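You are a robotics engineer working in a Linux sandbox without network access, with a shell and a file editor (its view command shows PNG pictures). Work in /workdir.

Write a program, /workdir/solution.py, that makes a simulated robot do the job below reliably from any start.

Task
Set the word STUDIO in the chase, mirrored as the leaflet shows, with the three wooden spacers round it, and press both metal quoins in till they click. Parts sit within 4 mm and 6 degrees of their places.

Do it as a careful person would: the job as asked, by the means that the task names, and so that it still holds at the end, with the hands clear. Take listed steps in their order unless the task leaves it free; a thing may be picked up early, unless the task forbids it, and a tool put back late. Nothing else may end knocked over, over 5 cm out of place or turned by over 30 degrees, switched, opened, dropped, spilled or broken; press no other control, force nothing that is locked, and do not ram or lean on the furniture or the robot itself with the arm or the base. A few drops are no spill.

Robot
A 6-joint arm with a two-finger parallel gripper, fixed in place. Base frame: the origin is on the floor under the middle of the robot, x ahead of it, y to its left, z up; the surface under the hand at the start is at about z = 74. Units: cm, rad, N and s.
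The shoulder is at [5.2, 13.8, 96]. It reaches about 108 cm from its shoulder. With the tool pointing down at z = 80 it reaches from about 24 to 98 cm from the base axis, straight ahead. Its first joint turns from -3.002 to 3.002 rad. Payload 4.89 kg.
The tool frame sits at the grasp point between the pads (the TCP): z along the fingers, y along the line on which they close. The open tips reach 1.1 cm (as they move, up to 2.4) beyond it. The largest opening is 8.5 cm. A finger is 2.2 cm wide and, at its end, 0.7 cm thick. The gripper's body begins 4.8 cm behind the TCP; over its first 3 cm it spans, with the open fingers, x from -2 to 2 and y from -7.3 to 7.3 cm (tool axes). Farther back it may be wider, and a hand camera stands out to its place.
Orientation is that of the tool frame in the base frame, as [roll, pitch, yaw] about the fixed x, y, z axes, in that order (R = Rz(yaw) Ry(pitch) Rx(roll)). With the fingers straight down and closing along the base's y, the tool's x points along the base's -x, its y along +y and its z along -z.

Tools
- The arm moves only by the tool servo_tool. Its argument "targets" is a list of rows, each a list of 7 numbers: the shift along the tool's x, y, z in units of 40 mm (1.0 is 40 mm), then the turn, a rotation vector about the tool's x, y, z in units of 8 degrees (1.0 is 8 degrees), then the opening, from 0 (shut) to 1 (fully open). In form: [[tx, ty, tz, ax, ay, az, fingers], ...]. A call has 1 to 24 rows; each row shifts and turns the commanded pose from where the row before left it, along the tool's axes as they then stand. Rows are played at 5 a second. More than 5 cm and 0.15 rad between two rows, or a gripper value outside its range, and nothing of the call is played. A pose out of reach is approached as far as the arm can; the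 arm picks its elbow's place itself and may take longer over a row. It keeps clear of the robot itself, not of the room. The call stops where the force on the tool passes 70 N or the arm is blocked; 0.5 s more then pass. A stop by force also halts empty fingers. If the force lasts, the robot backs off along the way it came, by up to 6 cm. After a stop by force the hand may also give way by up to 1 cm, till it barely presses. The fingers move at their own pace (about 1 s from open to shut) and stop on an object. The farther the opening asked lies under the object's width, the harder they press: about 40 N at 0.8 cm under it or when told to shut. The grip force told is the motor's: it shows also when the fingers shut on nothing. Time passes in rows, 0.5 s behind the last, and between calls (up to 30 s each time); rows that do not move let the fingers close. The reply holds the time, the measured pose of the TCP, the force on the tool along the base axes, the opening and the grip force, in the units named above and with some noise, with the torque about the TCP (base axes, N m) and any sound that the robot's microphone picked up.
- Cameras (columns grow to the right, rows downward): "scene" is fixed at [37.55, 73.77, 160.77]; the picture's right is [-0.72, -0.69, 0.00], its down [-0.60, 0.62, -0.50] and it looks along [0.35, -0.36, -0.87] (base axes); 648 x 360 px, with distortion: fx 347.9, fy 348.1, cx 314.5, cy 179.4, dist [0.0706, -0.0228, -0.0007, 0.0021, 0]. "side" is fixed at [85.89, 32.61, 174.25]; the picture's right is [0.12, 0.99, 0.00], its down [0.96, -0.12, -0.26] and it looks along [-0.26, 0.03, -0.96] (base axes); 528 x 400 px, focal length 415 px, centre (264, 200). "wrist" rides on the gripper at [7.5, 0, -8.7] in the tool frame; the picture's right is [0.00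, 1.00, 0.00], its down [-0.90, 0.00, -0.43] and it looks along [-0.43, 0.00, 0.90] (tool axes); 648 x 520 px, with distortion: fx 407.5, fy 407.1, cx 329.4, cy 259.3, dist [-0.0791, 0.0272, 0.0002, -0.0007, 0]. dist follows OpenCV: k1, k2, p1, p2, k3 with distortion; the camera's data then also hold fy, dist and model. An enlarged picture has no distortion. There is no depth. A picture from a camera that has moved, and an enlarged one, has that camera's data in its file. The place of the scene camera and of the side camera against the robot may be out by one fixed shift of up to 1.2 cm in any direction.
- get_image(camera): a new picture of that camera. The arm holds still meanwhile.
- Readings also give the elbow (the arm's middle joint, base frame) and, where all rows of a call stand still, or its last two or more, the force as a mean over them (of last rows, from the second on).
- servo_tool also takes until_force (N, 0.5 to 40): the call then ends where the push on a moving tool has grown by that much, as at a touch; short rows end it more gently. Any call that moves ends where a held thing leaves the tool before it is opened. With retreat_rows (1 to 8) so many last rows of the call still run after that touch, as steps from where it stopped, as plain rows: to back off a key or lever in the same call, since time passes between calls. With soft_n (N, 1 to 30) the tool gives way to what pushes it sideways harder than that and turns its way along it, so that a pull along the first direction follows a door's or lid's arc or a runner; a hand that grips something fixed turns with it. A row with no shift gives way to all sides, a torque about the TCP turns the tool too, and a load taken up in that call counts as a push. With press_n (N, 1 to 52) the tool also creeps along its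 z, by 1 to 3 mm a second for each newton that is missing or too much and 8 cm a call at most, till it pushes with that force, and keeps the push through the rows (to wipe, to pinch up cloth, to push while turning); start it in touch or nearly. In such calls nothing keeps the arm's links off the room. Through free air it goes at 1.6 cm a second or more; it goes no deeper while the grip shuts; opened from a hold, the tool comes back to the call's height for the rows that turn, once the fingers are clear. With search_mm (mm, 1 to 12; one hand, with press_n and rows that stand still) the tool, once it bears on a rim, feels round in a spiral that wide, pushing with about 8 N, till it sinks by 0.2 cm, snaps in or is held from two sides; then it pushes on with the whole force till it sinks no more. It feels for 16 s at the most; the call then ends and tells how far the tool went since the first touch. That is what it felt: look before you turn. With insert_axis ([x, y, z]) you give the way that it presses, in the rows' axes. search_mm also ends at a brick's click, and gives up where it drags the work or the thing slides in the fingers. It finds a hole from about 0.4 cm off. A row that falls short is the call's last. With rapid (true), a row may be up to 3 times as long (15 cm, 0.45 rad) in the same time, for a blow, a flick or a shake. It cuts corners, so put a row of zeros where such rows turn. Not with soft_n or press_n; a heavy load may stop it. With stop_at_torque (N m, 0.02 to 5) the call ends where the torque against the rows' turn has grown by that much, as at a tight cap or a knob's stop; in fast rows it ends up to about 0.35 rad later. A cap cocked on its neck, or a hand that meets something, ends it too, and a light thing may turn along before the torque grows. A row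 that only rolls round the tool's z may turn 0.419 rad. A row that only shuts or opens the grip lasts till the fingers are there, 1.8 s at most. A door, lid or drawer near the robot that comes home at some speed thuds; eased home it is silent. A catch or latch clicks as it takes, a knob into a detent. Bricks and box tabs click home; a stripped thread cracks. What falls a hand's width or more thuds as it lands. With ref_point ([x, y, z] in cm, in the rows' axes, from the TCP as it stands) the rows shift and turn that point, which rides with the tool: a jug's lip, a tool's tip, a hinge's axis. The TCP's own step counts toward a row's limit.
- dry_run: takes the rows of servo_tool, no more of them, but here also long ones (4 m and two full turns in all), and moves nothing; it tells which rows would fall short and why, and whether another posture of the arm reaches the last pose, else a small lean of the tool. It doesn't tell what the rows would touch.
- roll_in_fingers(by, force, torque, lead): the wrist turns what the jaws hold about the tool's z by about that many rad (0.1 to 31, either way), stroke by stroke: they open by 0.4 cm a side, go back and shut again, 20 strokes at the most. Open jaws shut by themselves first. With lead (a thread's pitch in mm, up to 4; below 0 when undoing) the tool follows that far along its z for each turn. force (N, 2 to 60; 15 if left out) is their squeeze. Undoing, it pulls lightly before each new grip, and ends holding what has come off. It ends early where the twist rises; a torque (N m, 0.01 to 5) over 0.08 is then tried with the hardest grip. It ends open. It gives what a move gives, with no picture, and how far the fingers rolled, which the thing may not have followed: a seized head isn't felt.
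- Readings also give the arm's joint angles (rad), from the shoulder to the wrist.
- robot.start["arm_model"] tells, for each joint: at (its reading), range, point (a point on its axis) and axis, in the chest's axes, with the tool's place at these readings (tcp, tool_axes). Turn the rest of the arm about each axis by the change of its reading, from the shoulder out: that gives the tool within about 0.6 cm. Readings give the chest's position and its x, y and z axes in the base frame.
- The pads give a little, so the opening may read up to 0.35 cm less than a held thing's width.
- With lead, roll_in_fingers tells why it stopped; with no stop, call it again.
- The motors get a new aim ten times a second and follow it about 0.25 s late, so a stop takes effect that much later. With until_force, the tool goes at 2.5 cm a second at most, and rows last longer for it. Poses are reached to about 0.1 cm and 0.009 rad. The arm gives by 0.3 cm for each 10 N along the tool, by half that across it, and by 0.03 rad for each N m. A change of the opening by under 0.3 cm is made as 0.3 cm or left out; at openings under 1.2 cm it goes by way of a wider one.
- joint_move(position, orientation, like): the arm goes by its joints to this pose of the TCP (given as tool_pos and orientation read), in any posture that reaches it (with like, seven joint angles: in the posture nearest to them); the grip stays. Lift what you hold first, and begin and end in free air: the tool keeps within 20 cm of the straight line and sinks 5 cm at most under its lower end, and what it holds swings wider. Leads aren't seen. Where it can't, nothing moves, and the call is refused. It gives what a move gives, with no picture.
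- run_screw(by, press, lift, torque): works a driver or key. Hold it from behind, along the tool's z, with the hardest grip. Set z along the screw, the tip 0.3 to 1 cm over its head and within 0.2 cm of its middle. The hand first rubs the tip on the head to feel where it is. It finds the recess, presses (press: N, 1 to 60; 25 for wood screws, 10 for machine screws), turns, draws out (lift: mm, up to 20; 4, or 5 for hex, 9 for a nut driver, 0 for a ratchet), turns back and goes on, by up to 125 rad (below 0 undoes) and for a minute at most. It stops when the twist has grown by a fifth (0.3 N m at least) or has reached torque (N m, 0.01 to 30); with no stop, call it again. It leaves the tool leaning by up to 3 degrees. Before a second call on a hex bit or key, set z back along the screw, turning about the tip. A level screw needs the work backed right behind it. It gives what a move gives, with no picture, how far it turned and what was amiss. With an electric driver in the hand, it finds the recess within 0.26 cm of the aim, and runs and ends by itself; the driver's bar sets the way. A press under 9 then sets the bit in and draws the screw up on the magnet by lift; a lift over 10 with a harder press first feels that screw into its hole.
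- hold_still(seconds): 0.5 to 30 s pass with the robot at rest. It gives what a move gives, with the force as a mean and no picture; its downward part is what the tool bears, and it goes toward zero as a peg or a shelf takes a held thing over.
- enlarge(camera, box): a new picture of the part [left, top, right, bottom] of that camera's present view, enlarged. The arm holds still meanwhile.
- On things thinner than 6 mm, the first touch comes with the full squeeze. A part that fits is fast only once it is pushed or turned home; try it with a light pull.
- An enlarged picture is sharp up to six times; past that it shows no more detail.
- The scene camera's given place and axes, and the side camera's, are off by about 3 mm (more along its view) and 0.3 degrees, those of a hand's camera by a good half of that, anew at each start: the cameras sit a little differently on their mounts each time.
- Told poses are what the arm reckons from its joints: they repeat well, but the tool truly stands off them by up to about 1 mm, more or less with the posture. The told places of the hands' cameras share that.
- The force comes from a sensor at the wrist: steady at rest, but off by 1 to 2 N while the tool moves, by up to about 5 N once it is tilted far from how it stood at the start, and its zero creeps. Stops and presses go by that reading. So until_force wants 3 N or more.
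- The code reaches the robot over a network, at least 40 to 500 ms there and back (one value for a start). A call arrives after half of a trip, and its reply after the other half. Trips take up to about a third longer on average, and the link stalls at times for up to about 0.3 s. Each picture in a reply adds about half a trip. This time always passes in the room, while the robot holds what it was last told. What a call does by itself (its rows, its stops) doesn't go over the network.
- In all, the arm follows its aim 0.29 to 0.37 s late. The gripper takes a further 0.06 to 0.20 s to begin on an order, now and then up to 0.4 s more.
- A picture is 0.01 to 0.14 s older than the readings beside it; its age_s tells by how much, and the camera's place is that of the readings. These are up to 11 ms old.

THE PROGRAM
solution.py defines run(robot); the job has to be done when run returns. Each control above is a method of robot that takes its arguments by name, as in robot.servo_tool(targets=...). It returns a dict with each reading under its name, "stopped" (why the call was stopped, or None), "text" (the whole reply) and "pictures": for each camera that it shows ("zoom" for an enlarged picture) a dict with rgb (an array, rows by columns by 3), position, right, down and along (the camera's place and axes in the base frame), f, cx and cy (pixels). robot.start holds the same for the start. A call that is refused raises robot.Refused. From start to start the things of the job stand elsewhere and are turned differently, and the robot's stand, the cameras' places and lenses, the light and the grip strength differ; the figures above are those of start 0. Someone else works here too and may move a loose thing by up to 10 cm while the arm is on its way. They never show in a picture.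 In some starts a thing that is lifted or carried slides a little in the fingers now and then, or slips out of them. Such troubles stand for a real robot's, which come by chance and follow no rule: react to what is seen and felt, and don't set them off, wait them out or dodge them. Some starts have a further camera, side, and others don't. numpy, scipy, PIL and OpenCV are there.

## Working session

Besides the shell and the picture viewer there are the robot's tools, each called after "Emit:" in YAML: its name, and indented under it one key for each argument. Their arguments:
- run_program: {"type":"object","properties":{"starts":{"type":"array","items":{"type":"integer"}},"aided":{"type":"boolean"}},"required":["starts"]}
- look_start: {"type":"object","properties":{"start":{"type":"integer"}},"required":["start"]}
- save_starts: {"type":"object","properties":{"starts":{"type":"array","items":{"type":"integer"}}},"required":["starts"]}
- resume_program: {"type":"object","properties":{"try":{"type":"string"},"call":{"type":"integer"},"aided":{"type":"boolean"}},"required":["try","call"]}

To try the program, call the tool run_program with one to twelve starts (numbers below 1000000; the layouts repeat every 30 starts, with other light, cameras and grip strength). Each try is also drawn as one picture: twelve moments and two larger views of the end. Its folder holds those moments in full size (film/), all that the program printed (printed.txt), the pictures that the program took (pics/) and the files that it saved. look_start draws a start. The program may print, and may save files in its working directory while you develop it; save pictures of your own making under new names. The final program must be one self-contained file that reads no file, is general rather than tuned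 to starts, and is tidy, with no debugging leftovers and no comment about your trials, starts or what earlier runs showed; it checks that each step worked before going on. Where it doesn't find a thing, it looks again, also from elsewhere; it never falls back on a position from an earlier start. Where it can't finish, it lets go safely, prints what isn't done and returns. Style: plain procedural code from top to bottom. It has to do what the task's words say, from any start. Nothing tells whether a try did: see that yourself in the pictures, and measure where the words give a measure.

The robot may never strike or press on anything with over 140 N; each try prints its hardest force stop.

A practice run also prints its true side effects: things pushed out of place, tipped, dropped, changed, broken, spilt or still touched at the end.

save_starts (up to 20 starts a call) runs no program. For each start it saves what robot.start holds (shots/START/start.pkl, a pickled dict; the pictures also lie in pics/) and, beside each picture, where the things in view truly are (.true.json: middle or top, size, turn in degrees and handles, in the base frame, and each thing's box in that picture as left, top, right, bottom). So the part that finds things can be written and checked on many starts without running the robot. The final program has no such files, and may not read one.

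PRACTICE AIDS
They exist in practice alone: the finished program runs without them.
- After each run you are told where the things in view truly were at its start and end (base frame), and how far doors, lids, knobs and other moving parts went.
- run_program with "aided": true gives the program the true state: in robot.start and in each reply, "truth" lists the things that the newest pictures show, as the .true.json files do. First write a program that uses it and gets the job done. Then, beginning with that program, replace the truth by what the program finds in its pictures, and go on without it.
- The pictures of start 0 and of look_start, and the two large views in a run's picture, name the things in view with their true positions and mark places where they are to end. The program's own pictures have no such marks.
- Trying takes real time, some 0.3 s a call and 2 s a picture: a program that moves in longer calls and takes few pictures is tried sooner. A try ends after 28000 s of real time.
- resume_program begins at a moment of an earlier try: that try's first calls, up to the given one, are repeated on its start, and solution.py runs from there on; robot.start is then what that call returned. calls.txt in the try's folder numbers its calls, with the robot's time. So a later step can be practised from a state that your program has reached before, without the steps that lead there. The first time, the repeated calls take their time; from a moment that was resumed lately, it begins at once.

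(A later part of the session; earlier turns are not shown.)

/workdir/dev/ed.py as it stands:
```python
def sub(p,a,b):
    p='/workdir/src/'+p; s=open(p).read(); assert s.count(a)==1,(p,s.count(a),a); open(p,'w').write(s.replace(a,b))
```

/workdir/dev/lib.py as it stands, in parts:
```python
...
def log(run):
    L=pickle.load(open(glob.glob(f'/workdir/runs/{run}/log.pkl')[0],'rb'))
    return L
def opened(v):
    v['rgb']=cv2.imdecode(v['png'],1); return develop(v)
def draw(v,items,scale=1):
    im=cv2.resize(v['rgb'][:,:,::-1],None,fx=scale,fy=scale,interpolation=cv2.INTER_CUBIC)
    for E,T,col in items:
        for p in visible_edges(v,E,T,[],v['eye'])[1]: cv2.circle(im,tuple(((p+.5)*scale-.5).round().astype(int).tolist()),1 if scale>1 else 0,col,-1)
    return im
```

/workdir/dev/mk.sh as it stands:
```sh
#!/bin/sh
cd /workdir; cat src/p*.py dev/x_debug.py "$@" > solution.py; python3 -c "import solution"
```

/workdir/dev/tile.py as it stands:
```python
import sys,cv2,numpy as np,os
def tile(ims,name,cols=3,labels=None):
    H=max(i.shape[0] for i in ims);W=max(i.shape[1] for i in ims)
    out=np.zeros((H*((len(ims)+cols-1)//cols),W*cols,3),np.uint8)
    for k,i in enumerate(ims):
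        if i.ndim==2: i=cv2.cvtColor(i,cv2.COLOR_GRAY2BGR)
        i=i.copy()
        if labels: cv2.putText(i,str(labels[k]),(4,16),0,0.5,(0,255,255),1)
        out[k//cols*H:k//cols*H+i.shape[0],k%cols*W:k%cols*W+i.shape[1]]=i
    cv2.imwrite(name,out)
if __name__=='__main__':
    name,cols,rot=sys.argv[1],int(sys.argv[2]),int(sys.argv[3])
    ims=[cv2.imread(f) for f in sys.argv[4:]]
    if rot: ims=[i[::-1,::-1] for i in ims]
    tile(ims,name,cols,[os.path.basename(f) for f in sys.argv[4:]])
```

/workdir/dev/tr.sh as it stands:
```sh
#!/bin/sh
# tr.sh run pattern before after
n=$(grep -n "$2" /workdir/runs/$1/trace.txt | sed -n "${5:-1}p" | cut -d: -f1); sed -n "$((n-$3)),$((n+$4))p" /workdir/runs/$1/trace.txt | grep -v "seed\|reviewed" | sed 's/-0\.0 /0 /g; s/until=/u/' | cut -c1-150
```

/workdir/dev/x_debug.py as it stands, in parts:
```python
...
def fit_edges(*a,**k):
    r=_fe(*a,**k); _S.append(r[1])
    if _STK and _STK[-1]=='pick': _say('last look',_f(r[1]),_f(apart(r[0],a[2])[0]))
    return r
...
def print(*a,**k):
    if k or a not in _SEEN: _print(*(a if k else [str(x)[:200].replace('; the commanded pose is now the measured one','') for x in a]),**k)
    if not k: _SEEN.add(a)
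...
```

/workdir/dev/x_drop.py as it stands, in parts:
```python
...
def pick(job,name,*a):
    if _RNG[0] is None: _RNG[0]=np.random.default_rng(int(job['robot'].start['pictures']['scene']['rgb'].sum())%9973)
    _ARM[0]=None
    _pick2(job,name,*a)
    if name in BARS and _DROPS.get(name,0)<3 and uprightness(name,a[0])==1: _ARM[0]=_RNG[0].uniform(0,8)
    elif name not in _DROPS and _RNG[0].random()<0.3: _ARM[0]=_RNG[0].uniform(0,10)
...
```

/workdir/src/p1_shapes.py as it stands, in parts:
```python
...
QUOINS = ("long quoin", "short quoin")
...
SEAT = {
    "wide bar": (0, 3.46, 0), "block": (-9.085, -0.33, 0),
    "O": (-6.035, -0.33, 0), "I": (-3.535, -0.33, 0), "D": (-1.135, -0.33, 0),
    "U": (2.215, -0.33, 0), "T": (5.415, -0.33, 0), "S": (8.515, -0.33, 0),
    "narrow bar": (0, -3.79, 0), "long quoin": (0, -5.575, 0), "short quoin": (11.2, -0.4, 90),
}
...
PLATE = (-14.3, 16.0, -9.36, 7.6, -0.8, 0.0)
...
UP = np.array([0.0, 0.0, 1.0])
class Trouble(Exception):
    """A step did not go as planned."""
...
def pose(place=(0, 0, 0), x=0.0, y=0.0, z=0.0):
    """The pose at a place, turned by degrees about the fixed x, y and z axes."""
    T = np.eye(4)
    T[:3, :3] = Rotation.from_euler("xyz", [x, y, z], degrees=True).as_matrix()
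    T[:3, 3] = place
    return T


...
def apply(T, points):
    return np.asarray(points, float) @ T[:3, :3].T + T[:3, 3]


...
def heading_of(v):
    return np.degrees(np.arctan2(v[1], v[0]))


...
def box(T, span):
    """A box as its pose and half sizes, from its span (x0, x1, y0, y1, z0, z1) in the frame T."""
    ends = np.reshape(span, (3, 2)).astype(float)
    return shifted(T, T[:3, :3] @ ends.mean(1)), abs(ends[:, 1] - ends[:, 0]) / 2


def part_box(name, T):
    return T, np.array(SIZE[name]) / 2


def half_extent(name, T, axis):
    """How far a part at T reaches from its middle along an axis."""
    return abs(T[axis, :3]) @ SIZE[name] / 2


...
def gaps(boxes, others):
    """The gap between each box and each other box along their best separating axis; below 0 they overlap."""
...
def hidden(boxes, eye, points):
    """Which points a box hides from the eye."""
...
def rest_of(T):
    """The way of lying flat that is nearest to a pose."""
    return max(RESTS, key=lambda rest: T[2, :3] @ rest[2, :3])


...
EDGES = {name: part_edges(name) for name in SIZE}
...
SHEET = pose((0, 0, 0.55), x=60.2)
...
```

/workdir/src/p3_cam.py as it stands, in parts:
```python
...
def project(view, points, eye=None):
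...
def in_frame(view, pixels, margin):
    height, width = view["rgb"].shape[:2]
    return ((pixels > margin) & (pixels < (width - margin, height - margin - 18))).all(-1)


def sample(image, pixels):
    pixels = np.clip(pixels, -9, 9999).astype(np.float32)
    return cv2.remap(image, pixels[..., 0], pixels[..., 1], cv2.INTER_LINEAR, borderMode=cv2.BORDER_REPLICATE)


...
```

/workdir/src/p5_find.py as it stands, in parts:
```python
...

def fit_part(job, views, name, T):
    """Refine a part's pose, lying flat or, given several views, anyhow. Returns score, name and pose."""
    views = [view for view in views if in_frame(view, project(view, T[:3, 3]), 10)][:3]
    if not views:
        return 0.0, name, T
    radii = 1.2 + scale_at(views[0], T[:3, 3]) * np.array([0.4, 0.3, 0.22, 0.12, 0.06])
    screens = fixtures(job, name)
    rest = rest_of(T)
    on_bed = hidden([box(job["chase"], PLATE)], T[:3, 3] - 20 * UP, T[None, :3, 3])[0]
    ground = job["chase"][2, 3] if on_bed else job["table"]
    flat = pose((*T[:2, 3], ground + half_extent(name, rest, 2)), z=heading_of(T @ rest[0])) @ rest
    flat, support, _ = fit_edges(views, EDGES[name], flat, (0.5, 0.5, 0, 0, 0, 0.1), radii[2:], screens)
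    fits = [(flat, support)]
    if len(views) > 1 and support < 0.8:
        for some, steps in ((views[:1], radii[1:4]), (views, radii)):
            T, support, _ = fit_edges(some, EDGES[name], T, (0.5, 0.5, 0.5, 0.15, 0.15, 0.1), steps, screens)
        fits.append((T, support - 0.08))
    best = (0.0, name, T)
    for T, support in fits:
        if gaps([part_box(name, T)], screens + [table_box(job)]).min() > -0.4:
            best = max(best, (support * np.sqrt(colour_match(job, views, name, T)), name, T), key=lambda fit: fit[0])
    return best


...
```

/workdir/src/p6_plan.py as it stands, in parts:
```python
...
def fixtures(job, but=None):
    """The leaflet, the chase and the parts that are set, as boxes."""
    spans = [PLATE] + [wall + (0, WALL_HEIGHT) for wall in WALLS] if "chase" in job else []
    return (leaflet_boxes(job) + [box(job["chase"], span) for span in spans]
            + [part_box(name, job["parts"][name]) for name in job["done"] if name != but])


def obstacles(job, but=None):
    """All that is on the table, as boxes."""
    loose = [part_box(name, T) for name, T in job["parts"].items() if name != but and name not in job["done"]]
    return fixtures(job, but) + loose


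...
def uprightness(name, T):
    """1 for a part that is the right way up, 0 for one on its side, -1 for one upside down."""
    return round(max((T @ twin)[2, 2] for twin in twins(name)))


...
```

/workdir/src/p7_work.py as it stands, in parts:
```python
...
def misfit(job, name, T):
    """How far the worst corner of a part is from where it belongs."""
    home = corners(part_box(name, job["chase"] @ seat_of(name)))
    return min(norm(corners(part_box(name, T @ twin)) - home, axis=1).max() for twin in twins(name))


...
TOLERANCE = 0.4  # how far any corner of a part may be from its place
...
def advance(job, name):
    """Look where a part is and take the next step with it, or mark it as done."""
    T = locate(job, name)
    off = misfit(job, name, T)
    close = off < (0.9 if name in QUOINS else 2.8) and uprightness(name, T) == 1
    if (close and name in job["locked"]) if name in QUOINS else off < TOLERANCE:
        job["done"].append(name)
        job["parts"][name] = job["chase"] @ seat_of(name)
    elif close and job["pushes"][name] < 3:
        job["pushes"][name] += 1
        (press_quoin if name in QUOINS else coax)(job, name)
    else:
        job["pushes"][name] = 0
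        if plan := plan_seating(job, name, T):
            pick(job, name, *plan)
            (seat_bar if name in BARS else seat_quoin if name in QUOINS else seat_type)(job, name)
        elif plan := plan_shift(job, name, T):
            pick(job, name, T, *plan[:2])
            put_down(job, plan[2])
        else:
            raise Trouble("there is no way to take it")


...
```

```bash
cd /workdir/dev; python3 - <<'E'
from ed import sub
sub('p5_find.py','''def fit_part(job, views, name, T):
    """Refine a part's pose, lying flat or, given several views, anyhow. Returns score, name and pose."""''','''def laid_flat(job, name, T):
    """The pose nearest to T in which a part lies flat on the table or on the chase's bed."""
    rest = rest_of(T)
    on_bed = hidden([box(job["chase"], PLATE)], T[:3, 3] - 20 * UP, T[None, :3, 3])[0]
    ground = job["chase"][2, 3] if on_bed else job["table"]
    return pose((*T[:2, 3], ground + half_extent(name, rest, 2)), z=heading_of(T @ rest[0])) @ rest


def fit_part(job, views, name, T):
    """Refine a part's pose, lying flat or, given several views, propped up. Returns score, name and pose."""''')
sub('p5_find.py','''    screens = fixtures(job, name)
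    rest = rest_of(T)
    on_bed = hidden([box(job["chase"], PLATE)], T[:3, 3] - 20 * UP, T[None, :3, 3])[0]
    ground = job["chase"][2, 3] if on_bed else job["table"]
    flat = pose((*T[:2, 3], ground + half_extent(name, rest, 2)), z=heading_of(T @ rest[0])) @ rest
    flat, support, _ = fit_edges(views, EDGES[name], flat, (0.5, 0.5, 0, 0, 0, 0.1), radii[2:], screens)
    fits = [(flat, support)]
    if len(views) > 1 and support < 0.8:
        for some, steps in ((views[:1], radii[1:4]), (views, radii)):
            T, support, _ = fit_edges(some, EDGES[name], T, (0.5, 0.5, 0.5, 0.15, 0.15, 0.1), steps, screens)
        fits.append((T, support - 0.08))
''','''    screens, level = fixtures(job, name), (0.5, 0.5, 0, 0, 0, 0.1)
    fits = [fit_edges(views, EDGES[name], laid_flat(job, name, T), level, radii[2:], screens)[:2]]
    if len(views) > 1 and fits[0][1] < 0.8:
        for some, steps in ((views[:1], radii[1:4]), (views, radii)):
            T, support, _ = fit_edges(some, EDGES[name], T, (0.5, 0.5, 0.5, 0.15, 0.15, 0.1), steps, screens)
        flat = laid_flat(job, name, T)
        if T[2, 3] > flat[2, 3] + 0.27:
            fits.append((T, support - 0.08))
        else:
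            fits.append(fit_edges(views, EDGES[name], flat, level, radii[2:], screens)[:2])
''')
E
cat > t29.py <<'E'
from lib import *
from multiprocessing import Pool
def do(run):
    L=log(run); out=[]; i=0
    while i<len(L)-1:
        a,b=L[i],L[i+1]; tag=a['tag'].split('/')[-1]
        if tag in('locate','review') and b['tag']==a['tag']:
            job=b['job']; views=[opened(dict(a)),opened(dict(b))]
            names=job['done'] if tag=='review' else [next(n for n in SEAT if n not in job['done'])]
            for n in names:
                t=b['truth'].get(n)
                if n not in job['parts'] or not t: continue
                T=job['parts'][n]
                if norm(T[:3,3]-t['centre'])>1.6: continue
                s,_,T=fit_part(job,views,n,T); fl=laid_flat(job,n,T)
                isflat=min(t['tilt']%90,-t['tilt']%90)<=1 and abs(t['centre'][2]-fl[2,3])<0.22
                out.append((run,i,tag,n,isflat,t['tilt'],round(t['centre'][2]-fl[2,3],2),round(T[2,3]-fl[2,3],2),round(norm(T[:3,3]-t['centre']),2),round(misfit(job,n,T),2),round(s,2)))
            i+=2
        else: i+=1
    return out
if __name__=='__main__':
    runs=[os.path.basename(p) for k in('016','017','018','019','024') for p in sorted(glob.glob(f'/workdir/runs/{k}_*'))]
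    with Pool(2) as P: R=sum(P.map(do,runs),[])
    pickle.dump(R,open('/tmp/t29.pkl','wb'))
    print(len(R),'flat taken as propped or far off:')
    for r in R:
        if r[4] and (r[7]>0.1 or r[8]>0.4) and r[10]>0.4: print(*r)
    print('propped taken as flat:')
    for r in R:
        if not r[4] and r[7]<0.1 and r[10]>0.4: print(*r)
    print('weak reviews',*sorted(r[10] for r in R if r[2]=='review' and r[4])[:8])
E
python3 t29.py
```

```text
2116 flat taken as propped or far off:
018_start18 41 locate I True 0 0.04 0.0 0.62 15.67 0.41
019_start28 111 locate narrow bar True 90 -0.08 0.66 0.78 12.23 0.42
019_start28 115 locate narrow bar True 90 -0.08 0.0 0.55 13.27 0.43
019_start8 112 locate narrow bar True 90 -0.09 0.4 0.55 29.43 0.41
019_start8 120 locate narrow bar True 90 -0.09 0.4 0.54 29.09 0.41
024_start139 83 locate long quoin True 0 -0.14 0.29 0.51 25.15 0.73
024_start141 75 locate long quoin True 0 -0.17 0.41 0.66 30.65 0.72
propped taken as flat:
weak reviews 0.53 0.54 0.55 0.55 0.56 0.56 0.56 0.57
```

```bash
cd /workdir/dev; cat > t31.py <<'E'
from lib import *
ims=[]
for run,i,n in(('024_start139',83,'long quoin'),('024_start141',75,'long quoin'),('024_start133',85,'long quoin')):
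    L=log(run); views=[opened(dict(L[i])),opened(dict(L[i+1]))]; job=L[i+1]['job']; T0=job['parts'][n]
    s,_,T=fit_part(job,views,n,T0); t=L[i+1]['truth'][n]
    F,sup,_=fit_edges(views,EDGES[n],laid_flat(job,n,T0),(0.5,0.5,0,0,0,0.1),(5,3.5,2.4))
    print(s,T[:3,3].round(2),sup,F[:3,3].round(2),T0[:3,3].round(2),t['centre'],job['table'])
    for v in views:
        c=(project(v,T[:3,3])*2).astype(int); im=draw(v,[(EDGES[n],T,(0,0,255)),(EDGES[n],F,(0,255,0))],2)
        ims.append(im[c[1]-120:c[1]+120,c[0]-150:c[0]+150])
cv2.imwrite('/workdir/v/a.png',np.vstack([np.hstack(ims[0::2]),np.hstack(ims[1::2])]))
E
python3 t31.py; cd ..; sh dev/tr.sh 024_start141 "seat_quoin long" 12 12
```

```text
0.7283408338465742 [56.31 -0.71 75.43] 0.7103746793885372 [56.21 -0.9  75.14] [56.14 -0.97 74.9 ] [56.1, -0.9, 75.0] 74.08785113467826
0.717260215457846 [64.29 -2.12 75.58] 0.6288970246937736 [64.11 -2.18 75.17] [64.1  -2.06 75.18] [64.0, -2.2, 75.0] 74.11785113467826
0.6753035654208653 [65.94  2.04 75.06] 0.6871358254284392 [65.94  2.05 75.06] [65.96  2.08 75.06] [66.0, 2.1, 75.0] 74.00785113467826
364   snap 75
366   snap 76
366   noted long quoin:0.72
366  locate -> [64.29 -2.12 75.58 | -12.3 5.8 162.9]
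366  misfit -> 30.65
366  pick long quoin [64.29 -2.12 75.58 | -12.3 5.8 162.9] [0.00 -0.45 2.03 | 180.0 0.0 -90.0] 7.60
369   snap 77
369   last look 0.51 0.18
370   . u5 tool [27.00 -8.99 2.69 | 174.2 -12.5 164.4] F [-0.7 -0.3  0.4] w 7.6 
372  seat_quoin long quoin
376   snap 78
376   grip change long quoin [-0.00 -0.01 -0.00 | 0 0.0 -0.0] sup (0.48, 0.51, 0.69) TRUE [ 0.08  0.23 -0.42] tilt 14
379   . u4.0 part [-0.04 -5.58 3.44 | 0.1 0.0 0.0] F [-0.1 -0.2  1.2] w 5.83 TOUCH
383   snap 79
383   grip change long quoin [0.05 -0.01 -0.35 | 0 0.0 0.1] sup (0.41, 0.53, 0.67) TRUE [ 0.1   0.22 -0.47] tilt 14
385   . u4.0 part [-0.00 -5.53 3.10 | 0.1 0.0 0.1] F [ 0.  -0.2  1.3] w 5.83 TOUCH
388   snap 80
388   grip change long quoin [0.02 0.01 0.00 | 0.0 0.0 0.1] sup (0.56, 0.56, 0.67) TRUE [-0.03  0.21 -0.16] tilt 14
393   . u4.0 part [-0.04 -5.83 2.48 | 0.1 0.1 -0.3] F [-0.2 -2.1  1.5] w 5.83 
394   . u4.0 part [-0.06 -5.85 1.61 | 0.1 -0.1 -0.4] F [-0.2  0.2  0.4] w 5.83 TOUCH
394   let_go 0.80
396  locate long quoin
```

View /workdir/v/a.png

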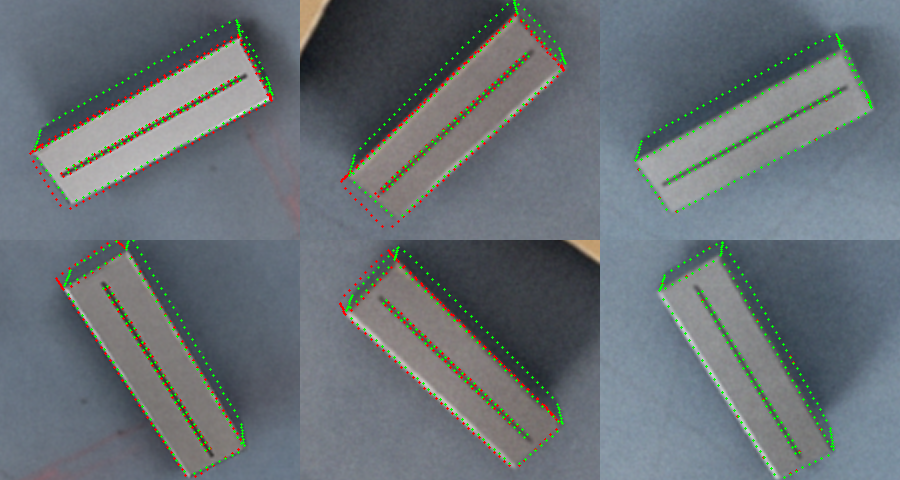

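```bash
cd /workdir/dev; python3 - <<'E'
from ed import sub
sub('p5_find.py','''            fits.append((T, support - 0.08))
''','''            has_prop = gaps([part_box(name, T)], obstacles(job, name)).min() < 0.4
            fits.append((T, support - (0.08 if has_prop else 0.25)))
''')
E
python3 t29.py; cd ..; for r in runs/016_* runs/017_* runs/024_*; do echo -n "$(basename $r) $(grep -c ' pick ' $r/trace.txt)/$(grep -c ' coax ' $r/trace.txt)/$(grep -c 'press_quoin' $r/trace.txt)/$(grep -c ' search ' $r/trace.txt); "; done
```

```text
2116 flat taken as propped or far off:
018_start18 41 locate I True 0 0.04 0.0 0.62 15.67 0.41
019_start28 115 locate narrow bar True 90 -0.08 0.0 0.55 13.27 0.43
propped taken as flat:
weak reviews 0.53 0.54 0.55 0.55 0.56 0.56 0.56 0.57
016_start11 14/0/2/0; 016_start12 14/1/2/0; 016_start13 4/0/0/0; 016_start14 14/0/2/0; 016_start15 14/0/2/0; 016_start16 13/0/2/0; 016_start17 14/0/2/0; 016_start3 17/1/2/1; 017_start13 15/0/2/0; 017_start18 21/1/0/0; 017_start20 16/1/2/0; 017_start21 15/0/2/0; 017_start22 13/0/2/0; 017_start23 17/0/2/1; 017_start24 16/1/2/0; 017_start25 19/1/2/1; 017_start26 14/0/2/0; 017_start27 17/0/2/0; 017_start28 14/0/2/0; 017_start29 17/2/2/0; 024_start130 17/0/2/0; 024_start131 15/0/2/0; 024_start132 17/0/2/0; 024_start133 19/0/2/0; 024_start134 14/0/2/0; 024_start135 13/0/2/0; 024_start136 13/0/2/0; 024_start137 14/1/2/0; 024_start138 15/1/2/0; 024_start139 19/0/2/0; 024_start140 14/0/2/0; 024_start141 14/0/2/0; 
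```

View /workdir/runs/024_start139/film.png

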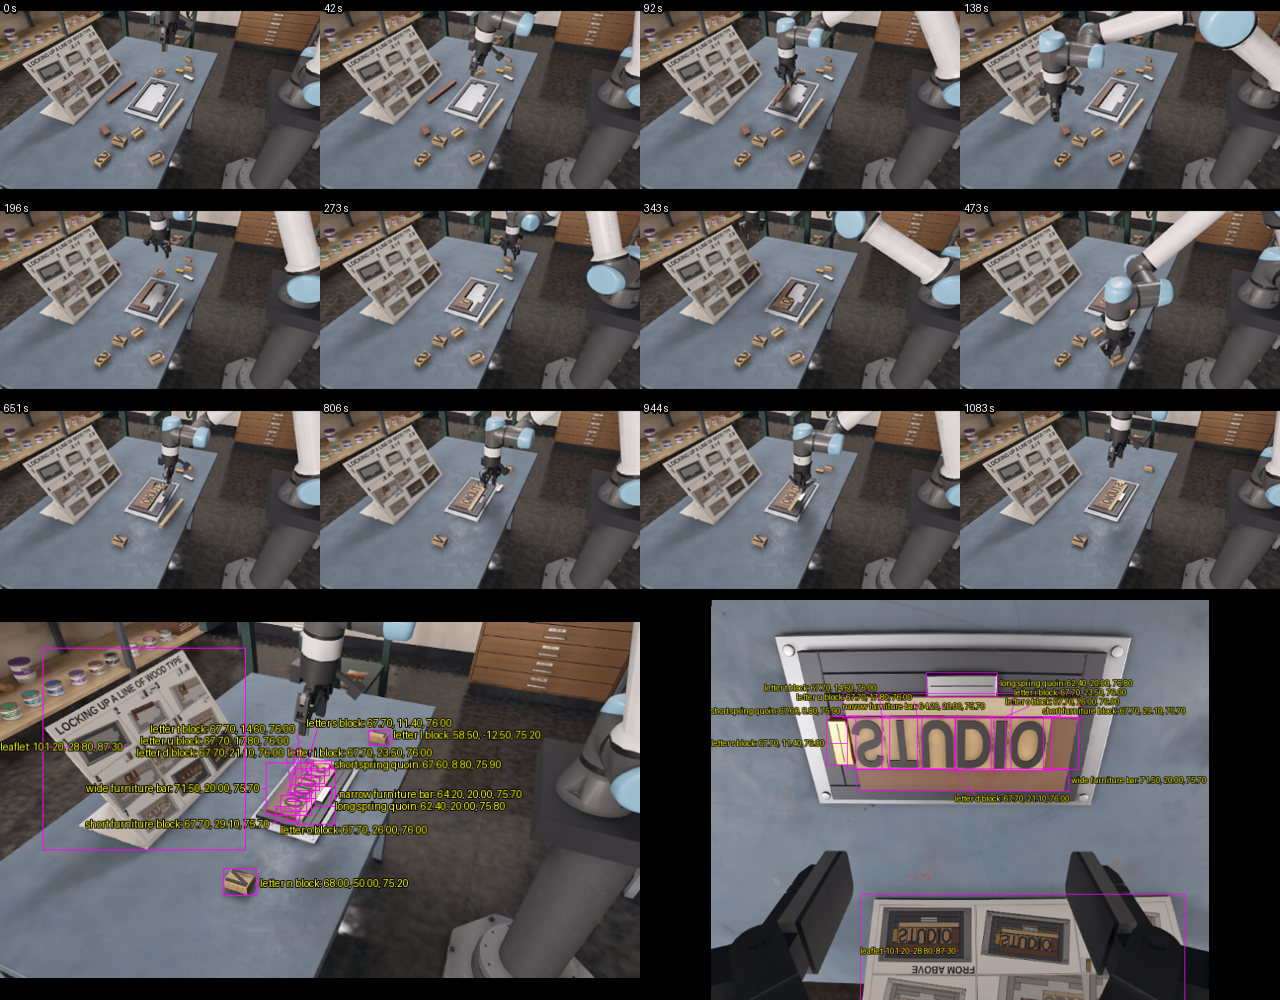

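```bash
cd /workdir/dev; python3 - <<'E'
from ed import sub
sub('p7_work.py','''    close = off < (0.9 if name in QUOINS else 2.8) and uprightness(name, T) == 1
    if (close and name in job["locked"]) if name in QUOINS else off < TOLERANCE:
''','''    close = off < (0.9 if name in QUOINS else 2.8) and uprightness(name, T) == 1
    locked = name in job["locked"] if name in QUOINS else bool(job["locked"])
    if (close and locked) if name in QUOINS else off < TOLERANCE:
''')
sub('p7_work.py','''        (press_quoin if name in QUOINS else coax)(job, name)
    else:''','''        (press_quoin if name in QUOINS else coax)(job, name)
    elif locked and off < 2.8:
        raise Trouble("it seems out of place, but is locked in")
    else:''')
E
cd ..; ls v | head -40; ls runs/00[1-4]*/pics | grep zoom | head -20; ls -d runs/00[1-4]*
```

```text
a.png
b.png
m_scene.png
m_wrist.png
001_zoom.json
001_zoom.png
runs/003_start8
runs/004_start0
```

```bash
cd /workdir; find runs pics -name "*zoom.png" | head; cd dev; python3 - <<'E'
from lib import *
L=log('024_start139')
best=None
for i,e in enumerate(L):
    if 'leaflet' not in L[-1]['job']: break
    S=L[-1]['job']['leaflet']@SHEET
    e['rgb']=np.zeros((520,648,3),np.uint8)
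    P=apply(S,[(-21,29.7,0),(21,29.7,0),(21,0,0),(-21,0,0)]); px=project(e,P)
    G=apply(S,[(x,y,0) for x in range(-20,21,4) for y in range(1,30,4)])
    vis=(in_frame(e,project(e,G),0)&~hidden(e['blind'],e['eye'][:3,3],G)).mean()
    a=cv2.contourArea(px.astype(np.float32))*(vis>0.93)
    if best is None or a>best[0]: best=(a,i)
print(best); v=opened(L[best[1]])
xs,ys=np.meshgrid(np.linspace(-21,21,1000),np.linspace(29.7,0,707))
cv2.imwrite('/workdir/v/a.png',sample(v['rgb'],project(v,apply(S,np.dstack([xs,ys,0*xs]))))[:,:,::-1])
E
```

```text
runs/008_start8/pics/044_zoom.png
runs/008_start8/pics/040_zoom.png
runs/008_start8/pics/037_zoom.png
runs/008_start8/pics/027_zoom.png
runs/008_start8/pics/020_zoom.png
runs/008_start8/pics/047_zoom.png
runs/008_start8/pics/016_zoom.png
runs/008_start8/pics/030_zoom.png
runs/008_start8/pics/024_zoom.png
runs/008_start8/pics/013_zoom.png
(np.float64(0.0), 0)
```

View /workdir/v/a.png

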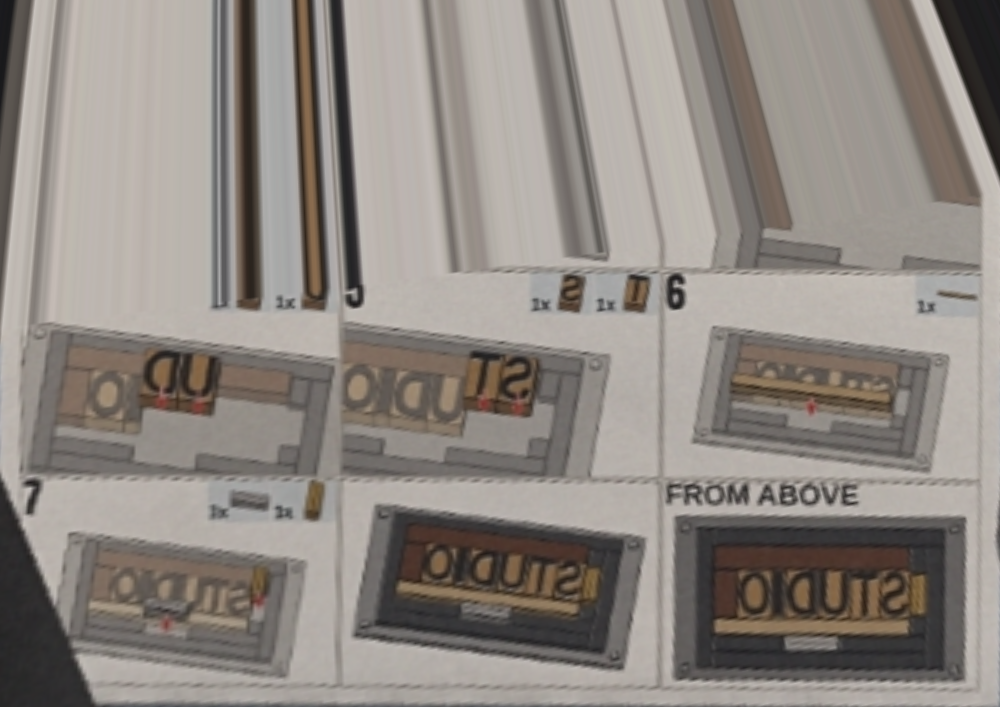

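```bash
cd /workdir; sed -i 's/_DROPS.get(name,0)<3/_DROPS.get(name,0)<2/' dev/x_drop.py; sh dev/mk.sh dev/x_drop.py
```

```text
(no output)
```

Emit:
run_program:
  starts: [210,212,214,215,216,219]
  aided: true

```text
start 210: the program ran to its end; ended at 1368 s after 760 calls; force stops 0; side effects: none; picture: runs/025_start210/film.png
truly, at the start (base frame, cm): wide furniture bar middle [83.1, 22.9, 74.9], turned -91.0 degrees; narrow furniture bar middle [51.4, 45.1, 74.9], turned 87.0 degrees; short furniture block middle [89.0, 56.9, 74.9], turned -50.0 degrees; letter o block middle [67.1, -2.7, 75.2], turned 97.0 degrees; letter i block middle [73.9, 13.6, 75.2], turned -37.0 degrees; letter d block middle [81.9, 4.8, 75.2], turned 151.0 degrees; letter u block middle [57.6, 55.4, 75.2], turned 162.0 degrees; letter t block middle [82.4, 47.5, 75.2], turned 166.0 degrees; letter s block middle [74.6, 63.1, 75.2], turned -158.0 degrees; short spring quoin middle [52.7, 25.6, 74.8], turned -174.0 degrees; long spring quoin middle [64.4, 12.8, 74.8], turned 177.0 degrees; letter l block middle [58.5, 2.5, 75.2], turned -92.0 degrees
truly, at the end (base frame, cm): 
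wide bar: stopped in row 1: the held thing left the tool
wide bar: test drop
block: stopped in row 19: the held thing left the tool
I: test drop
U: test drop
U: stopped in row 1: the held thing left the tool
narrow bar: test drop
narrow bar: it is no longer where it was
short quoin: it slipped out of the fingers
STUDIO is set and both quoins are pressed in.
END done 11 clicks 2 calls 760 t 1367.5 cpu 180

start 212: the program ran to its end; ended at 1626 s after 727 calls; force stops 0; side effects: none; picture: runs/025_start212/film.png
truly, at the start (base frame, cm): wide furniture bar middle [83.7, 33.3, 74.9], turned -79.0 degrees; narrow furniture bar middle [52.3, 34.0, 74.9], turned 92.0 degrees; short furniture block middle [53.9, 66.1, 74.9], turned -100.0 degrees; letter o block middle [61.3, 11.1, 75.2], turned -110.0 degrees; letter i block middle [83.1, 14.1, 75.2], turned 41.0 degrees; letter d block middle [59.9, -9.8, 75.2], turned 157.0 degrees; letter u block middle [60.5, 61.2, 75.2], turned -174.0 degrees; letter t block middle [50.7, 55.8, 75.2], turned -69.0 degrees; letter s block middle [86.5, 65.2, 75.2], turned 61.0 degrees; short spring quoin middle [85.5, -6.3, 74.8], turned 102.0 degrees; long spring quoin middle [84.5, 4.5, 74.8], turned -1.0 degrees; letter n block middle [68.0, 65.0, 75.2], turned -88.0 degrees; letter l block middle [58.5, 2.5, 75.2], turned -92.0 degrees
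truly, at the end (base frame, cm): wide furniture bar middle [71.5, 35.0, 75.7], turned -90.0 degrees; narrow furniture bar middle [64.2, 35.0, 75.7], turned -90.0 degrees; short furniture block middle [67.7, 44.1, 75.7], turned -90.0 degrees; letter o block middle [67.7, 41.0, 76.0], turned -90.0 degrees; letter i block middle [67.7, 38.5, 76.0], turned 90.0 degrees; letter d block middle [67.7, 36.1, 76.0], turned -90.0 degrees; letter u block middle [67.7, 32.8, 76.0], turned -90.0 degrees; letter t block middle [67.7, 29.6, 76.0], turned -90.0 degrees; letter s block middle [67.7, 26.5, 76.0], turned -90.0 degrees; short spring quoin middle [67.6, 23.8, 75.9], turned -90.0 degrees; long spring quoin middle [62.4, 35.0, 75.9], turned 90.0 degrees; letter n block middle [68.0, 65.0, 75.2], turned -88.0 degrees; leaflet middle [100.7, 23.7, 87.3], turned -89.0 degrees; letter l block middle [58.5, 2.5, 75.2], turned -92.0 degrees
wide bar: test drop
O: test drop
I: test drop
D: it slipped out of the fingers
T: test drop
S: test drop
narrow bar: test drop
long quoin: stopped in row 1: the held thing left the tool
long quoin: stopped in row 16: the held thing left the tool
long quoin: stopped in row 12: the held thing left the tool
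short quoin: test drop
short quoin: stopped in row 1: the held thing left the tool
short quoin: stopped in row 16: the held thing left the tool
STUDIO is set and both quoins are pressed in.
END done 11 clicks 2 calls 727 t 1626.1 cpu 153

start 214: the program ran to its end; ended at 2986 s after 1117 calls; force stops 0; side effects: none; picture: runs/025_start214/film.png
truly, at the start (base frame, cm): wide furniture bar middle [85.9, 33.8, 74.9], turned -91.0 degrees; narrow furniture bar middle [51.0, 33.9, 74.9], turned -90.0 degrees; short furniture block middle [80.1, 44.9, 74.9], turned 53.0 degrees; letter o block middle [69.6, 8.5, 75.2], turned 95.0 degrees; letter i block middle [70.1, -9.1, 75.2], turned -172.0 degrees; letter d block middle [50.5, 12.7, 75.2], turned 157.0 degrees; letter u block middle [82.1, 60.4, 75.2], turned 14.0 degrees; letter t block middle [60.8, 49.6, 75.2], turned -29.0 degrees; letter s block middle [74.2, 54.6, 75.2], turned 170.0 degrees; short spring quoin middle [53.5, 2.7, 74.8], turned -113.0 degrees; long spring quoin middle [81.9, 9.1, 74.8], turned -118.0 degrees
truly, at the end (base frame, cm): wide furniture bar middle [71.4, 30.0, 75.7], turned -90.0 degrees; narrow furniture bar middle [51.0, 33.9, 74.9], turned -90.0 degrees; short furniture block middle [67.6, 39.1, 75.8], turned 90.0 degrees; letter o block middle [67.6, 36.0, 76.0], turned 90.0 degrees; letter i block middle [67.6, 33.6, 76.0], turned -90.0 degrees; letter d block middle [67.6, 31.2, 76.0], turned -90.0 degrees; letter u block middle [67.6, 27.8, 76.0], turned -90.0 degrees; letter t block middle [67.6, 24.6, 76.0], turned -90.0 degrees; letter s block middle [66.4, 20.3, 76.5], turned 68.0 degrees; short spring quoin middle [53.5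, 2.7, 74.8], turned -113.0 degrees; long spring quoin middle [81.9, 9.1, 74.8], turned -118.0 degrees
wide bar: it is no longer where it was
wide bar: test drop
O: test drop
S: test drop
S: it was not found
Giving up: the S could not be set
Not done: S, narrow bar, long quoin, short quoin
END done 7 clicks 0 calls 1117 t 2986.1 cpu 809

start 215: the program ran to its end; ended at 1092 s after 636 calls; force stops 0; side effects: none; picture: runs/025_start215/film.png
truly, at the start (base frame, cm): wide furniture bar middle [82.5, 22.3, 74.9], turned 77.0 degrees; narrow furniture bar middle [59.7, 13.0, 74.9], turned -4.0 degrees; short furniture block middle [57.9, 60.0, 74.9], turned 132.0 degrees; letter o block middle [71.1, 4.6, 75.2], turned -9.0 degrees; letter i block middle [64.1, 3.2, 75.2], turned -1.0 degrees; letter d block middle [82.6, 2.5, 75.2], turned -114.0 degrees; letter u block middle [77.0, 52.2, 75.2], turned -56.0 degrees; letter t block middle [62.8, 52.4, 75.2], turned -10.0 degrees; letter s block middle [51.3, 37.9, 75.2], turned 63.0 degrees; short spring quoin middle [88.5, -4.3, 74.8], turned -18.0 degrees; long spring quoin middle [69.5, -3.0, 74.8], turned -7.0 degrees
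truly, at the end (base frame, cm): wide furniture bar middle [71.5, 30.0, 75.7], turned -90.0 degrees; narrow furniture bar middle [64.2, 30.0, 75.7], turned -90.0 degrees; short furniture block middle [67.7, 39.1, 75.7], turned 90.0 degrees; letter o block middle [67.7, 36.0, 76.0], turned 90.0 degrees; letter i block middle [67.7, 33.5, 76.0], turned 90.0 degrees; letter d block middle [67.7, 31.1, 76.0], turned -90.0 degrees; letter u block middle [67.7, 27.8, 76.0], turned -90.0 degrees; letter t block middle [67.7, 24.6, 76.0], turned -90.0 degrees; letter s block middle [67.7, 21.5, 76.0], turned -90.0 degrees; short spring quoin middle [67.6, 18.8, 75.9], turned -90.0 degrees; long spring quoin middle [62.4, 30.0, 75.9], turned 90.0 degrees; letter n block middle [68.0, 60.0, 75.2], turned -88.0 degrees; letter l block middle [58.5, -2.5, 75.2], turned -92.0 degrees; leaflet middle [102.5, 22.2, 87.3], turned -92.0 degrees
wide bar: test drop
block: test drop
S: test drop
narrow bar: test drop
short quoin: test drop
STUDIO is set and both quoins are pressed in.
END done 11 clicks 2 calls 636 t 1092.4 cpu 91

start 216: the program ran to its end; ended at 2539 s after 1003 calls; force stops 0; side effects: none; picture: runs/025_start216/film.png
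truly, at the start (base frame, cm): wide furniture bar middle [66.2, 15.3, 74.9], turned 103.0 degrees; narrow furniture bar middle [37.9, 25.5, 74.9], turned 97.0 degrees; short furniture block middle [65.9, 36.4, 74.9], turned -162.0 degrees; letter o block middle [66.9, -2.3, 75.2], turned 91.0 degrees; letter i block middle [39.6, 7.4, 75.2], turned -62.0 degrees; letter d block middle [47.6, -13.0, 75.2], turned 125.0 degrees; letter u block middle [37.6, 43.1, 75.2], turned -87.0 degrees; letter t block middle [39.2, 63.5, 75.2], turned 68.0 degrees; letter s block middle [44.6, 50.8, 75.2], turned 102.0 degrees; short spring quoin middle [79.3, -0.3, 74.8], turned 33.0 degrees; long spring quoin middle [67.0, -12.2, 74.8], turned -176.0 degrees; letter l block middle [43.5, -2.5, 75.2], turned -92.0 degrees; leaflet middle [86.0, 28.7, 87.3], turned -91.0 degrees
truly, at the end (base frame, cm): wide furniture bar middle [56.4, 30.0, 75.7], turned 90.0 degrees; narrow furniture bar middle [37.9, 25.5, 74.9], turned 97.0 degrees; short furniture block middle [52.6, 39.1, 75.7], turned -90.0 degrees; letter o block middle [52.7, 36.0, 76.0], turned 90.0 degrees; letter i block middle [52.7, 33.5, 76.0], turned -90.0 degrees; letter d block middle [52.7, 31.1, 76.0], turned -90.0 degrees; letter u block middle [49.0, 29.6, 77.4], turned -89.0 degrees; letter t block middle [39.2, 63.5, 75.2], turned 68.0 degrees; letter s block middle [44.6, 50.8, 75.2], turned 102.0 degrees; short spring quoin middle [79.3, -0.3, 74.8], turned 33.0 degrees; long spring quoin middle [67.0, -12.2, 74.8], turned -176.0 degrees
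wide bar: test drop
block: test drop
D: test drop
U: test drop
U: it was not found
Giving up: the U could not be set
Not done: U, T, S, narrow bar, long quoin, short quoin
END done 5 clicks 0 calls 1003 t 2539.3 cpu 847

start 219: the program ran to its end; ended at 1377 s after 763 calls; force stops 0; side effects: none; picture: runs/025_start219/film.png
truly, at the start (base frame, cm): wide furniture bar middle [83.6, 23.7, 74.9], turned -81.0 degrees; narrow furniture bar middle [53.0, 19.5, 74.9], turned 104.0 degrees; short furniture block middle [73.9, 61.5, 74.9], turned 152.0 degrees; letter o block middle [69.1, 1.3, 75.2], turned -120.0 degrees; letter i block middle [67.9, -13.9, 75.2], turned -100.0 degrees; letter d block middle [72.2, -7.2, 75.2], turned 86.0 degrees; letter u block middle [77.2, 52.0, 75.2], turned -6.0 degrees; letter t block middle [82.1, 41.5, 75.2], turned -150.0 degrees; letter s block middle [58.3, 59.2, 75.2], turned 15.0 degrees; short spring quoin middle [80.0, -5.5, 74.8], turned -139.0 degrees; long spring quoin middle [91.0, -4.6, 74.8], turned 68.0 degrees; letter n block middle [68.0, 55.0, 75.2], turned -88.0 degrees; letter l block middle [58.5, -7.5, 75.2], turned -92.0 degrees
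truly, at the end (base frame, cm): wide furniture bar middle [71.5, 25.0, 75.7], turned -90.0 degrees; narrow furniture bar middle [64.3, 25.0, 75.7], turned -90.0 degrees; short furniture block middle [67.7, 34.1, 75.7], turned 90.0 degrees; letter o block middle [67.7, 31.0, 76.0], turned -90.0 degrees; letter i block middle [67.7, 28.5, 76.0], turned -90.0 degrees; letter d block middle [67.7, 26.1, 76.0], turned -90.0 degrees; letter u block middle [67.7, 22.7, 76.0], turned -90.0 degrees; letter t block middle [67.7, 19.5, 76.0], turned -90.0 degrees; letter s block middle [67.7, 16.4, 76.0], turned -90.0 degrees; short spring quoin middle [67.6, 13.8, 75.9], turned -90.0 degrees; long spring quoin middle [62.4, 25.0, 75.9], turned 90.0 degrees; letter n block middle [68.0, 55.0, 75.2], turned -88.0 degrees; leaflet middle [101.2, 25.9, 87.3], turned -84.0 degrees; letter l block middle [58.5, -7.5, 75.2], turned -92.0 degrees
wide bar: test drop
O: test drop
D: test drop
narrow bar: it slipped out of the fingers
narrow bar: test drop
long quoin: it slipped out of the fingers
long quoin: test drop
STUDIO is set and both quoins are pressed in.
END done 11 clicks 2 calls 763 t 1377.2 cpu 112
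```

```bash
cd /workdir; sh dev/tr.sh 025_start214 "FORCED DROP S" 0 16; sh dev/tr.sh 025_start216 "FORCED DROP U" 0 16; grep -A14 "FORCED DROP U" runs/025_start216/trace.txt | grep seed;  grep -A14 "FORCED DROP S" runs/025_start214/trace.txt | grep seed; cat dev/show.py
```

```text
388   FORCED DROP S [7.04 -1.37 4.79 | 0.3 -0.2 -5.6]
391   !!! TROUBLE test drop
391 recover
392  locate S
394   snap 82
396   snap 83
396   search S
398    snap 84
400    snap 85
400    rummage S [66.61 22.98 75.56]
402     snap 86
404     snap 87
404    rummage -> <40>
404    survey 44 1.50
406     snap 88
300   FORCED DROP U [0.52 -3.69 4.87 | 0.3 0.0 0.3]
303   !!! TROUBLE test drop
303 recover
304  locate U
306   snap 66
308   snap 67
308   noted S:0.60
308   search U
310    snap 68
312    snap 69
312    noted T:0.76 N:0.64
312    rummage U [49.25 29.45 75.53]
314     snap 70
308   seed [44.8 49.5] S 0.60 S 0.60 S 0.56
308   seed [47.9 50.1] S 0.60 long quoin 0.13 U 0.06
312    seed [39.4 62.4] T 0.76 T 0.76 T 0.63
312    seed [52.7 58.6] N 0.64 N 0.64 N 0.59
396   seed [66.5 20.6] S 0.33 S 0.26 short quoin 0.26
400    seed [66.5 19.7] S 0.39 S 0.20 S 0.19
from lib import *
# show.py run idx... : pictures with the believed parts drawn in
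ims=[]; lab=[]
for a in sys.argv[1:]:
    if '_' in a: L=log(a); r=a; continue
    i=int(a); v=opened(L[i]); j=v['job']
    it=[(EDGES[n],T,(0,255,0)) for n,T in j['parts'].items() if n not in j['done']]
    if j['held']: it.append((EDGES[j['held']],j['tool']@inv(j['grip']),(0,0,255)))
    ims.append(draw(v,it)); lab.append(f"{r} {i} call {v['call']} {v['tag']}")
tile(ims,'/workdir/v/a.png',min(3 if len(ims)>4 or len(ims)==3 else 2,len(ims)),lab)
```

View /workdir/runs/025_start210/film.png

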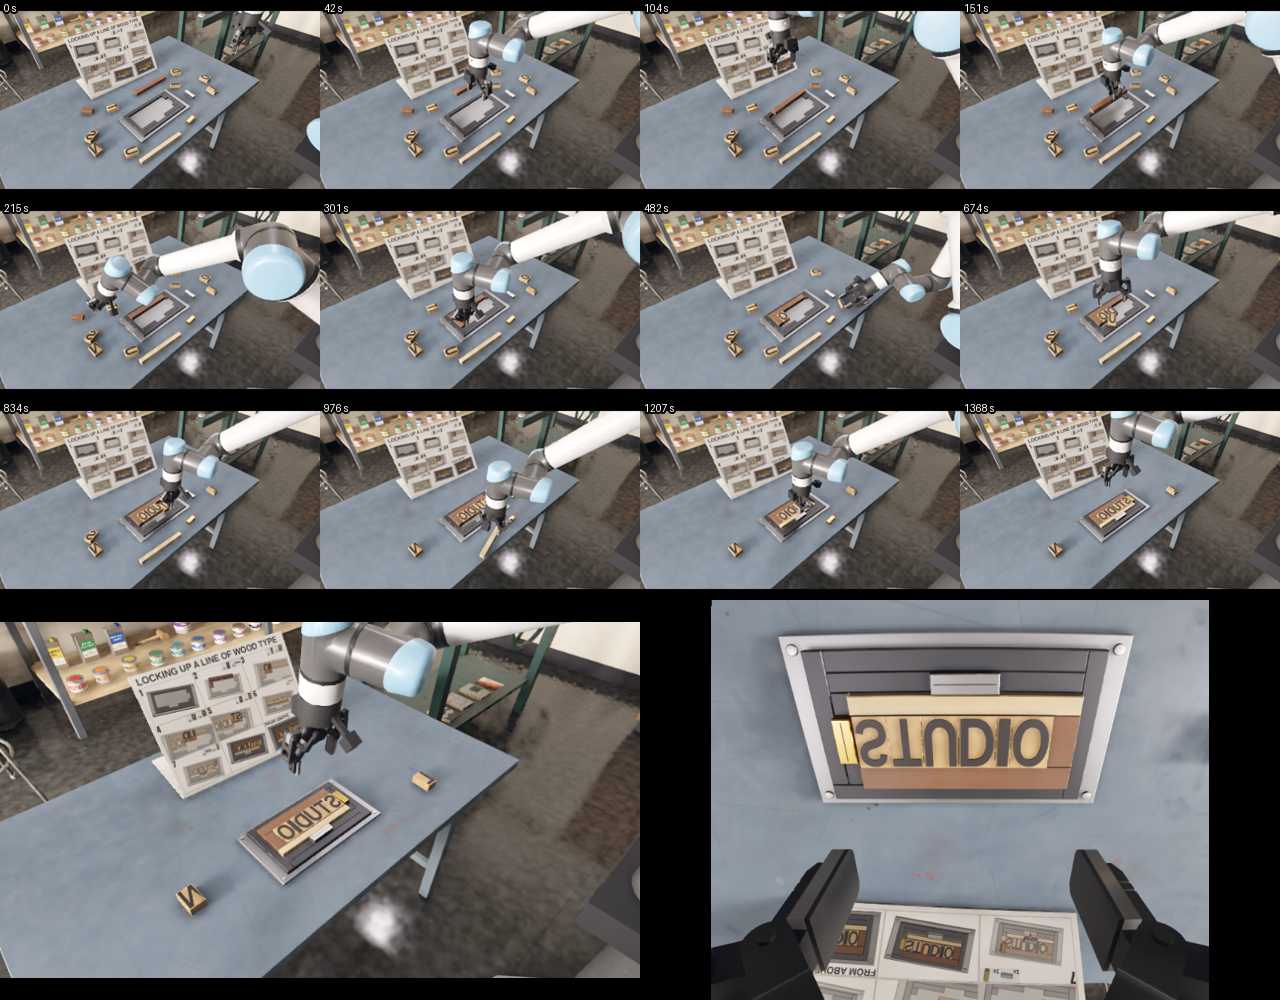

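```bash
cd /workdir/dev; python3 show.py 025_start214 86 87 025_start216 70 71; python3 - <<'E'
from lib import *
for r,i,n in(('025_start214',87,'S'),('025_start216',71,'U')):
    L=log(r); print({k:v for k,v in L[i]['truth'][n].items() if k!='box'}, L[i]['job']['table'])
E
```

```text
{'name': 'letter s block', 'centre': [66.4, 20.3, 76.5], 'size': [3.1, 5.1, 2.3], 'yaw': 68.0, 'tilt': 149, 'foot_top_z': [74.7, 78.3]} 74.05785113467826
{'name': 'letter u block', 'centre': [49.0, 29.6, 77.4], 'size': [3.3, 5.1, 2.3], 'yaw': -89.0, 'tilt': 47, 'foot_top_z': [74.7, 80.1]} 74.02785113467826
```

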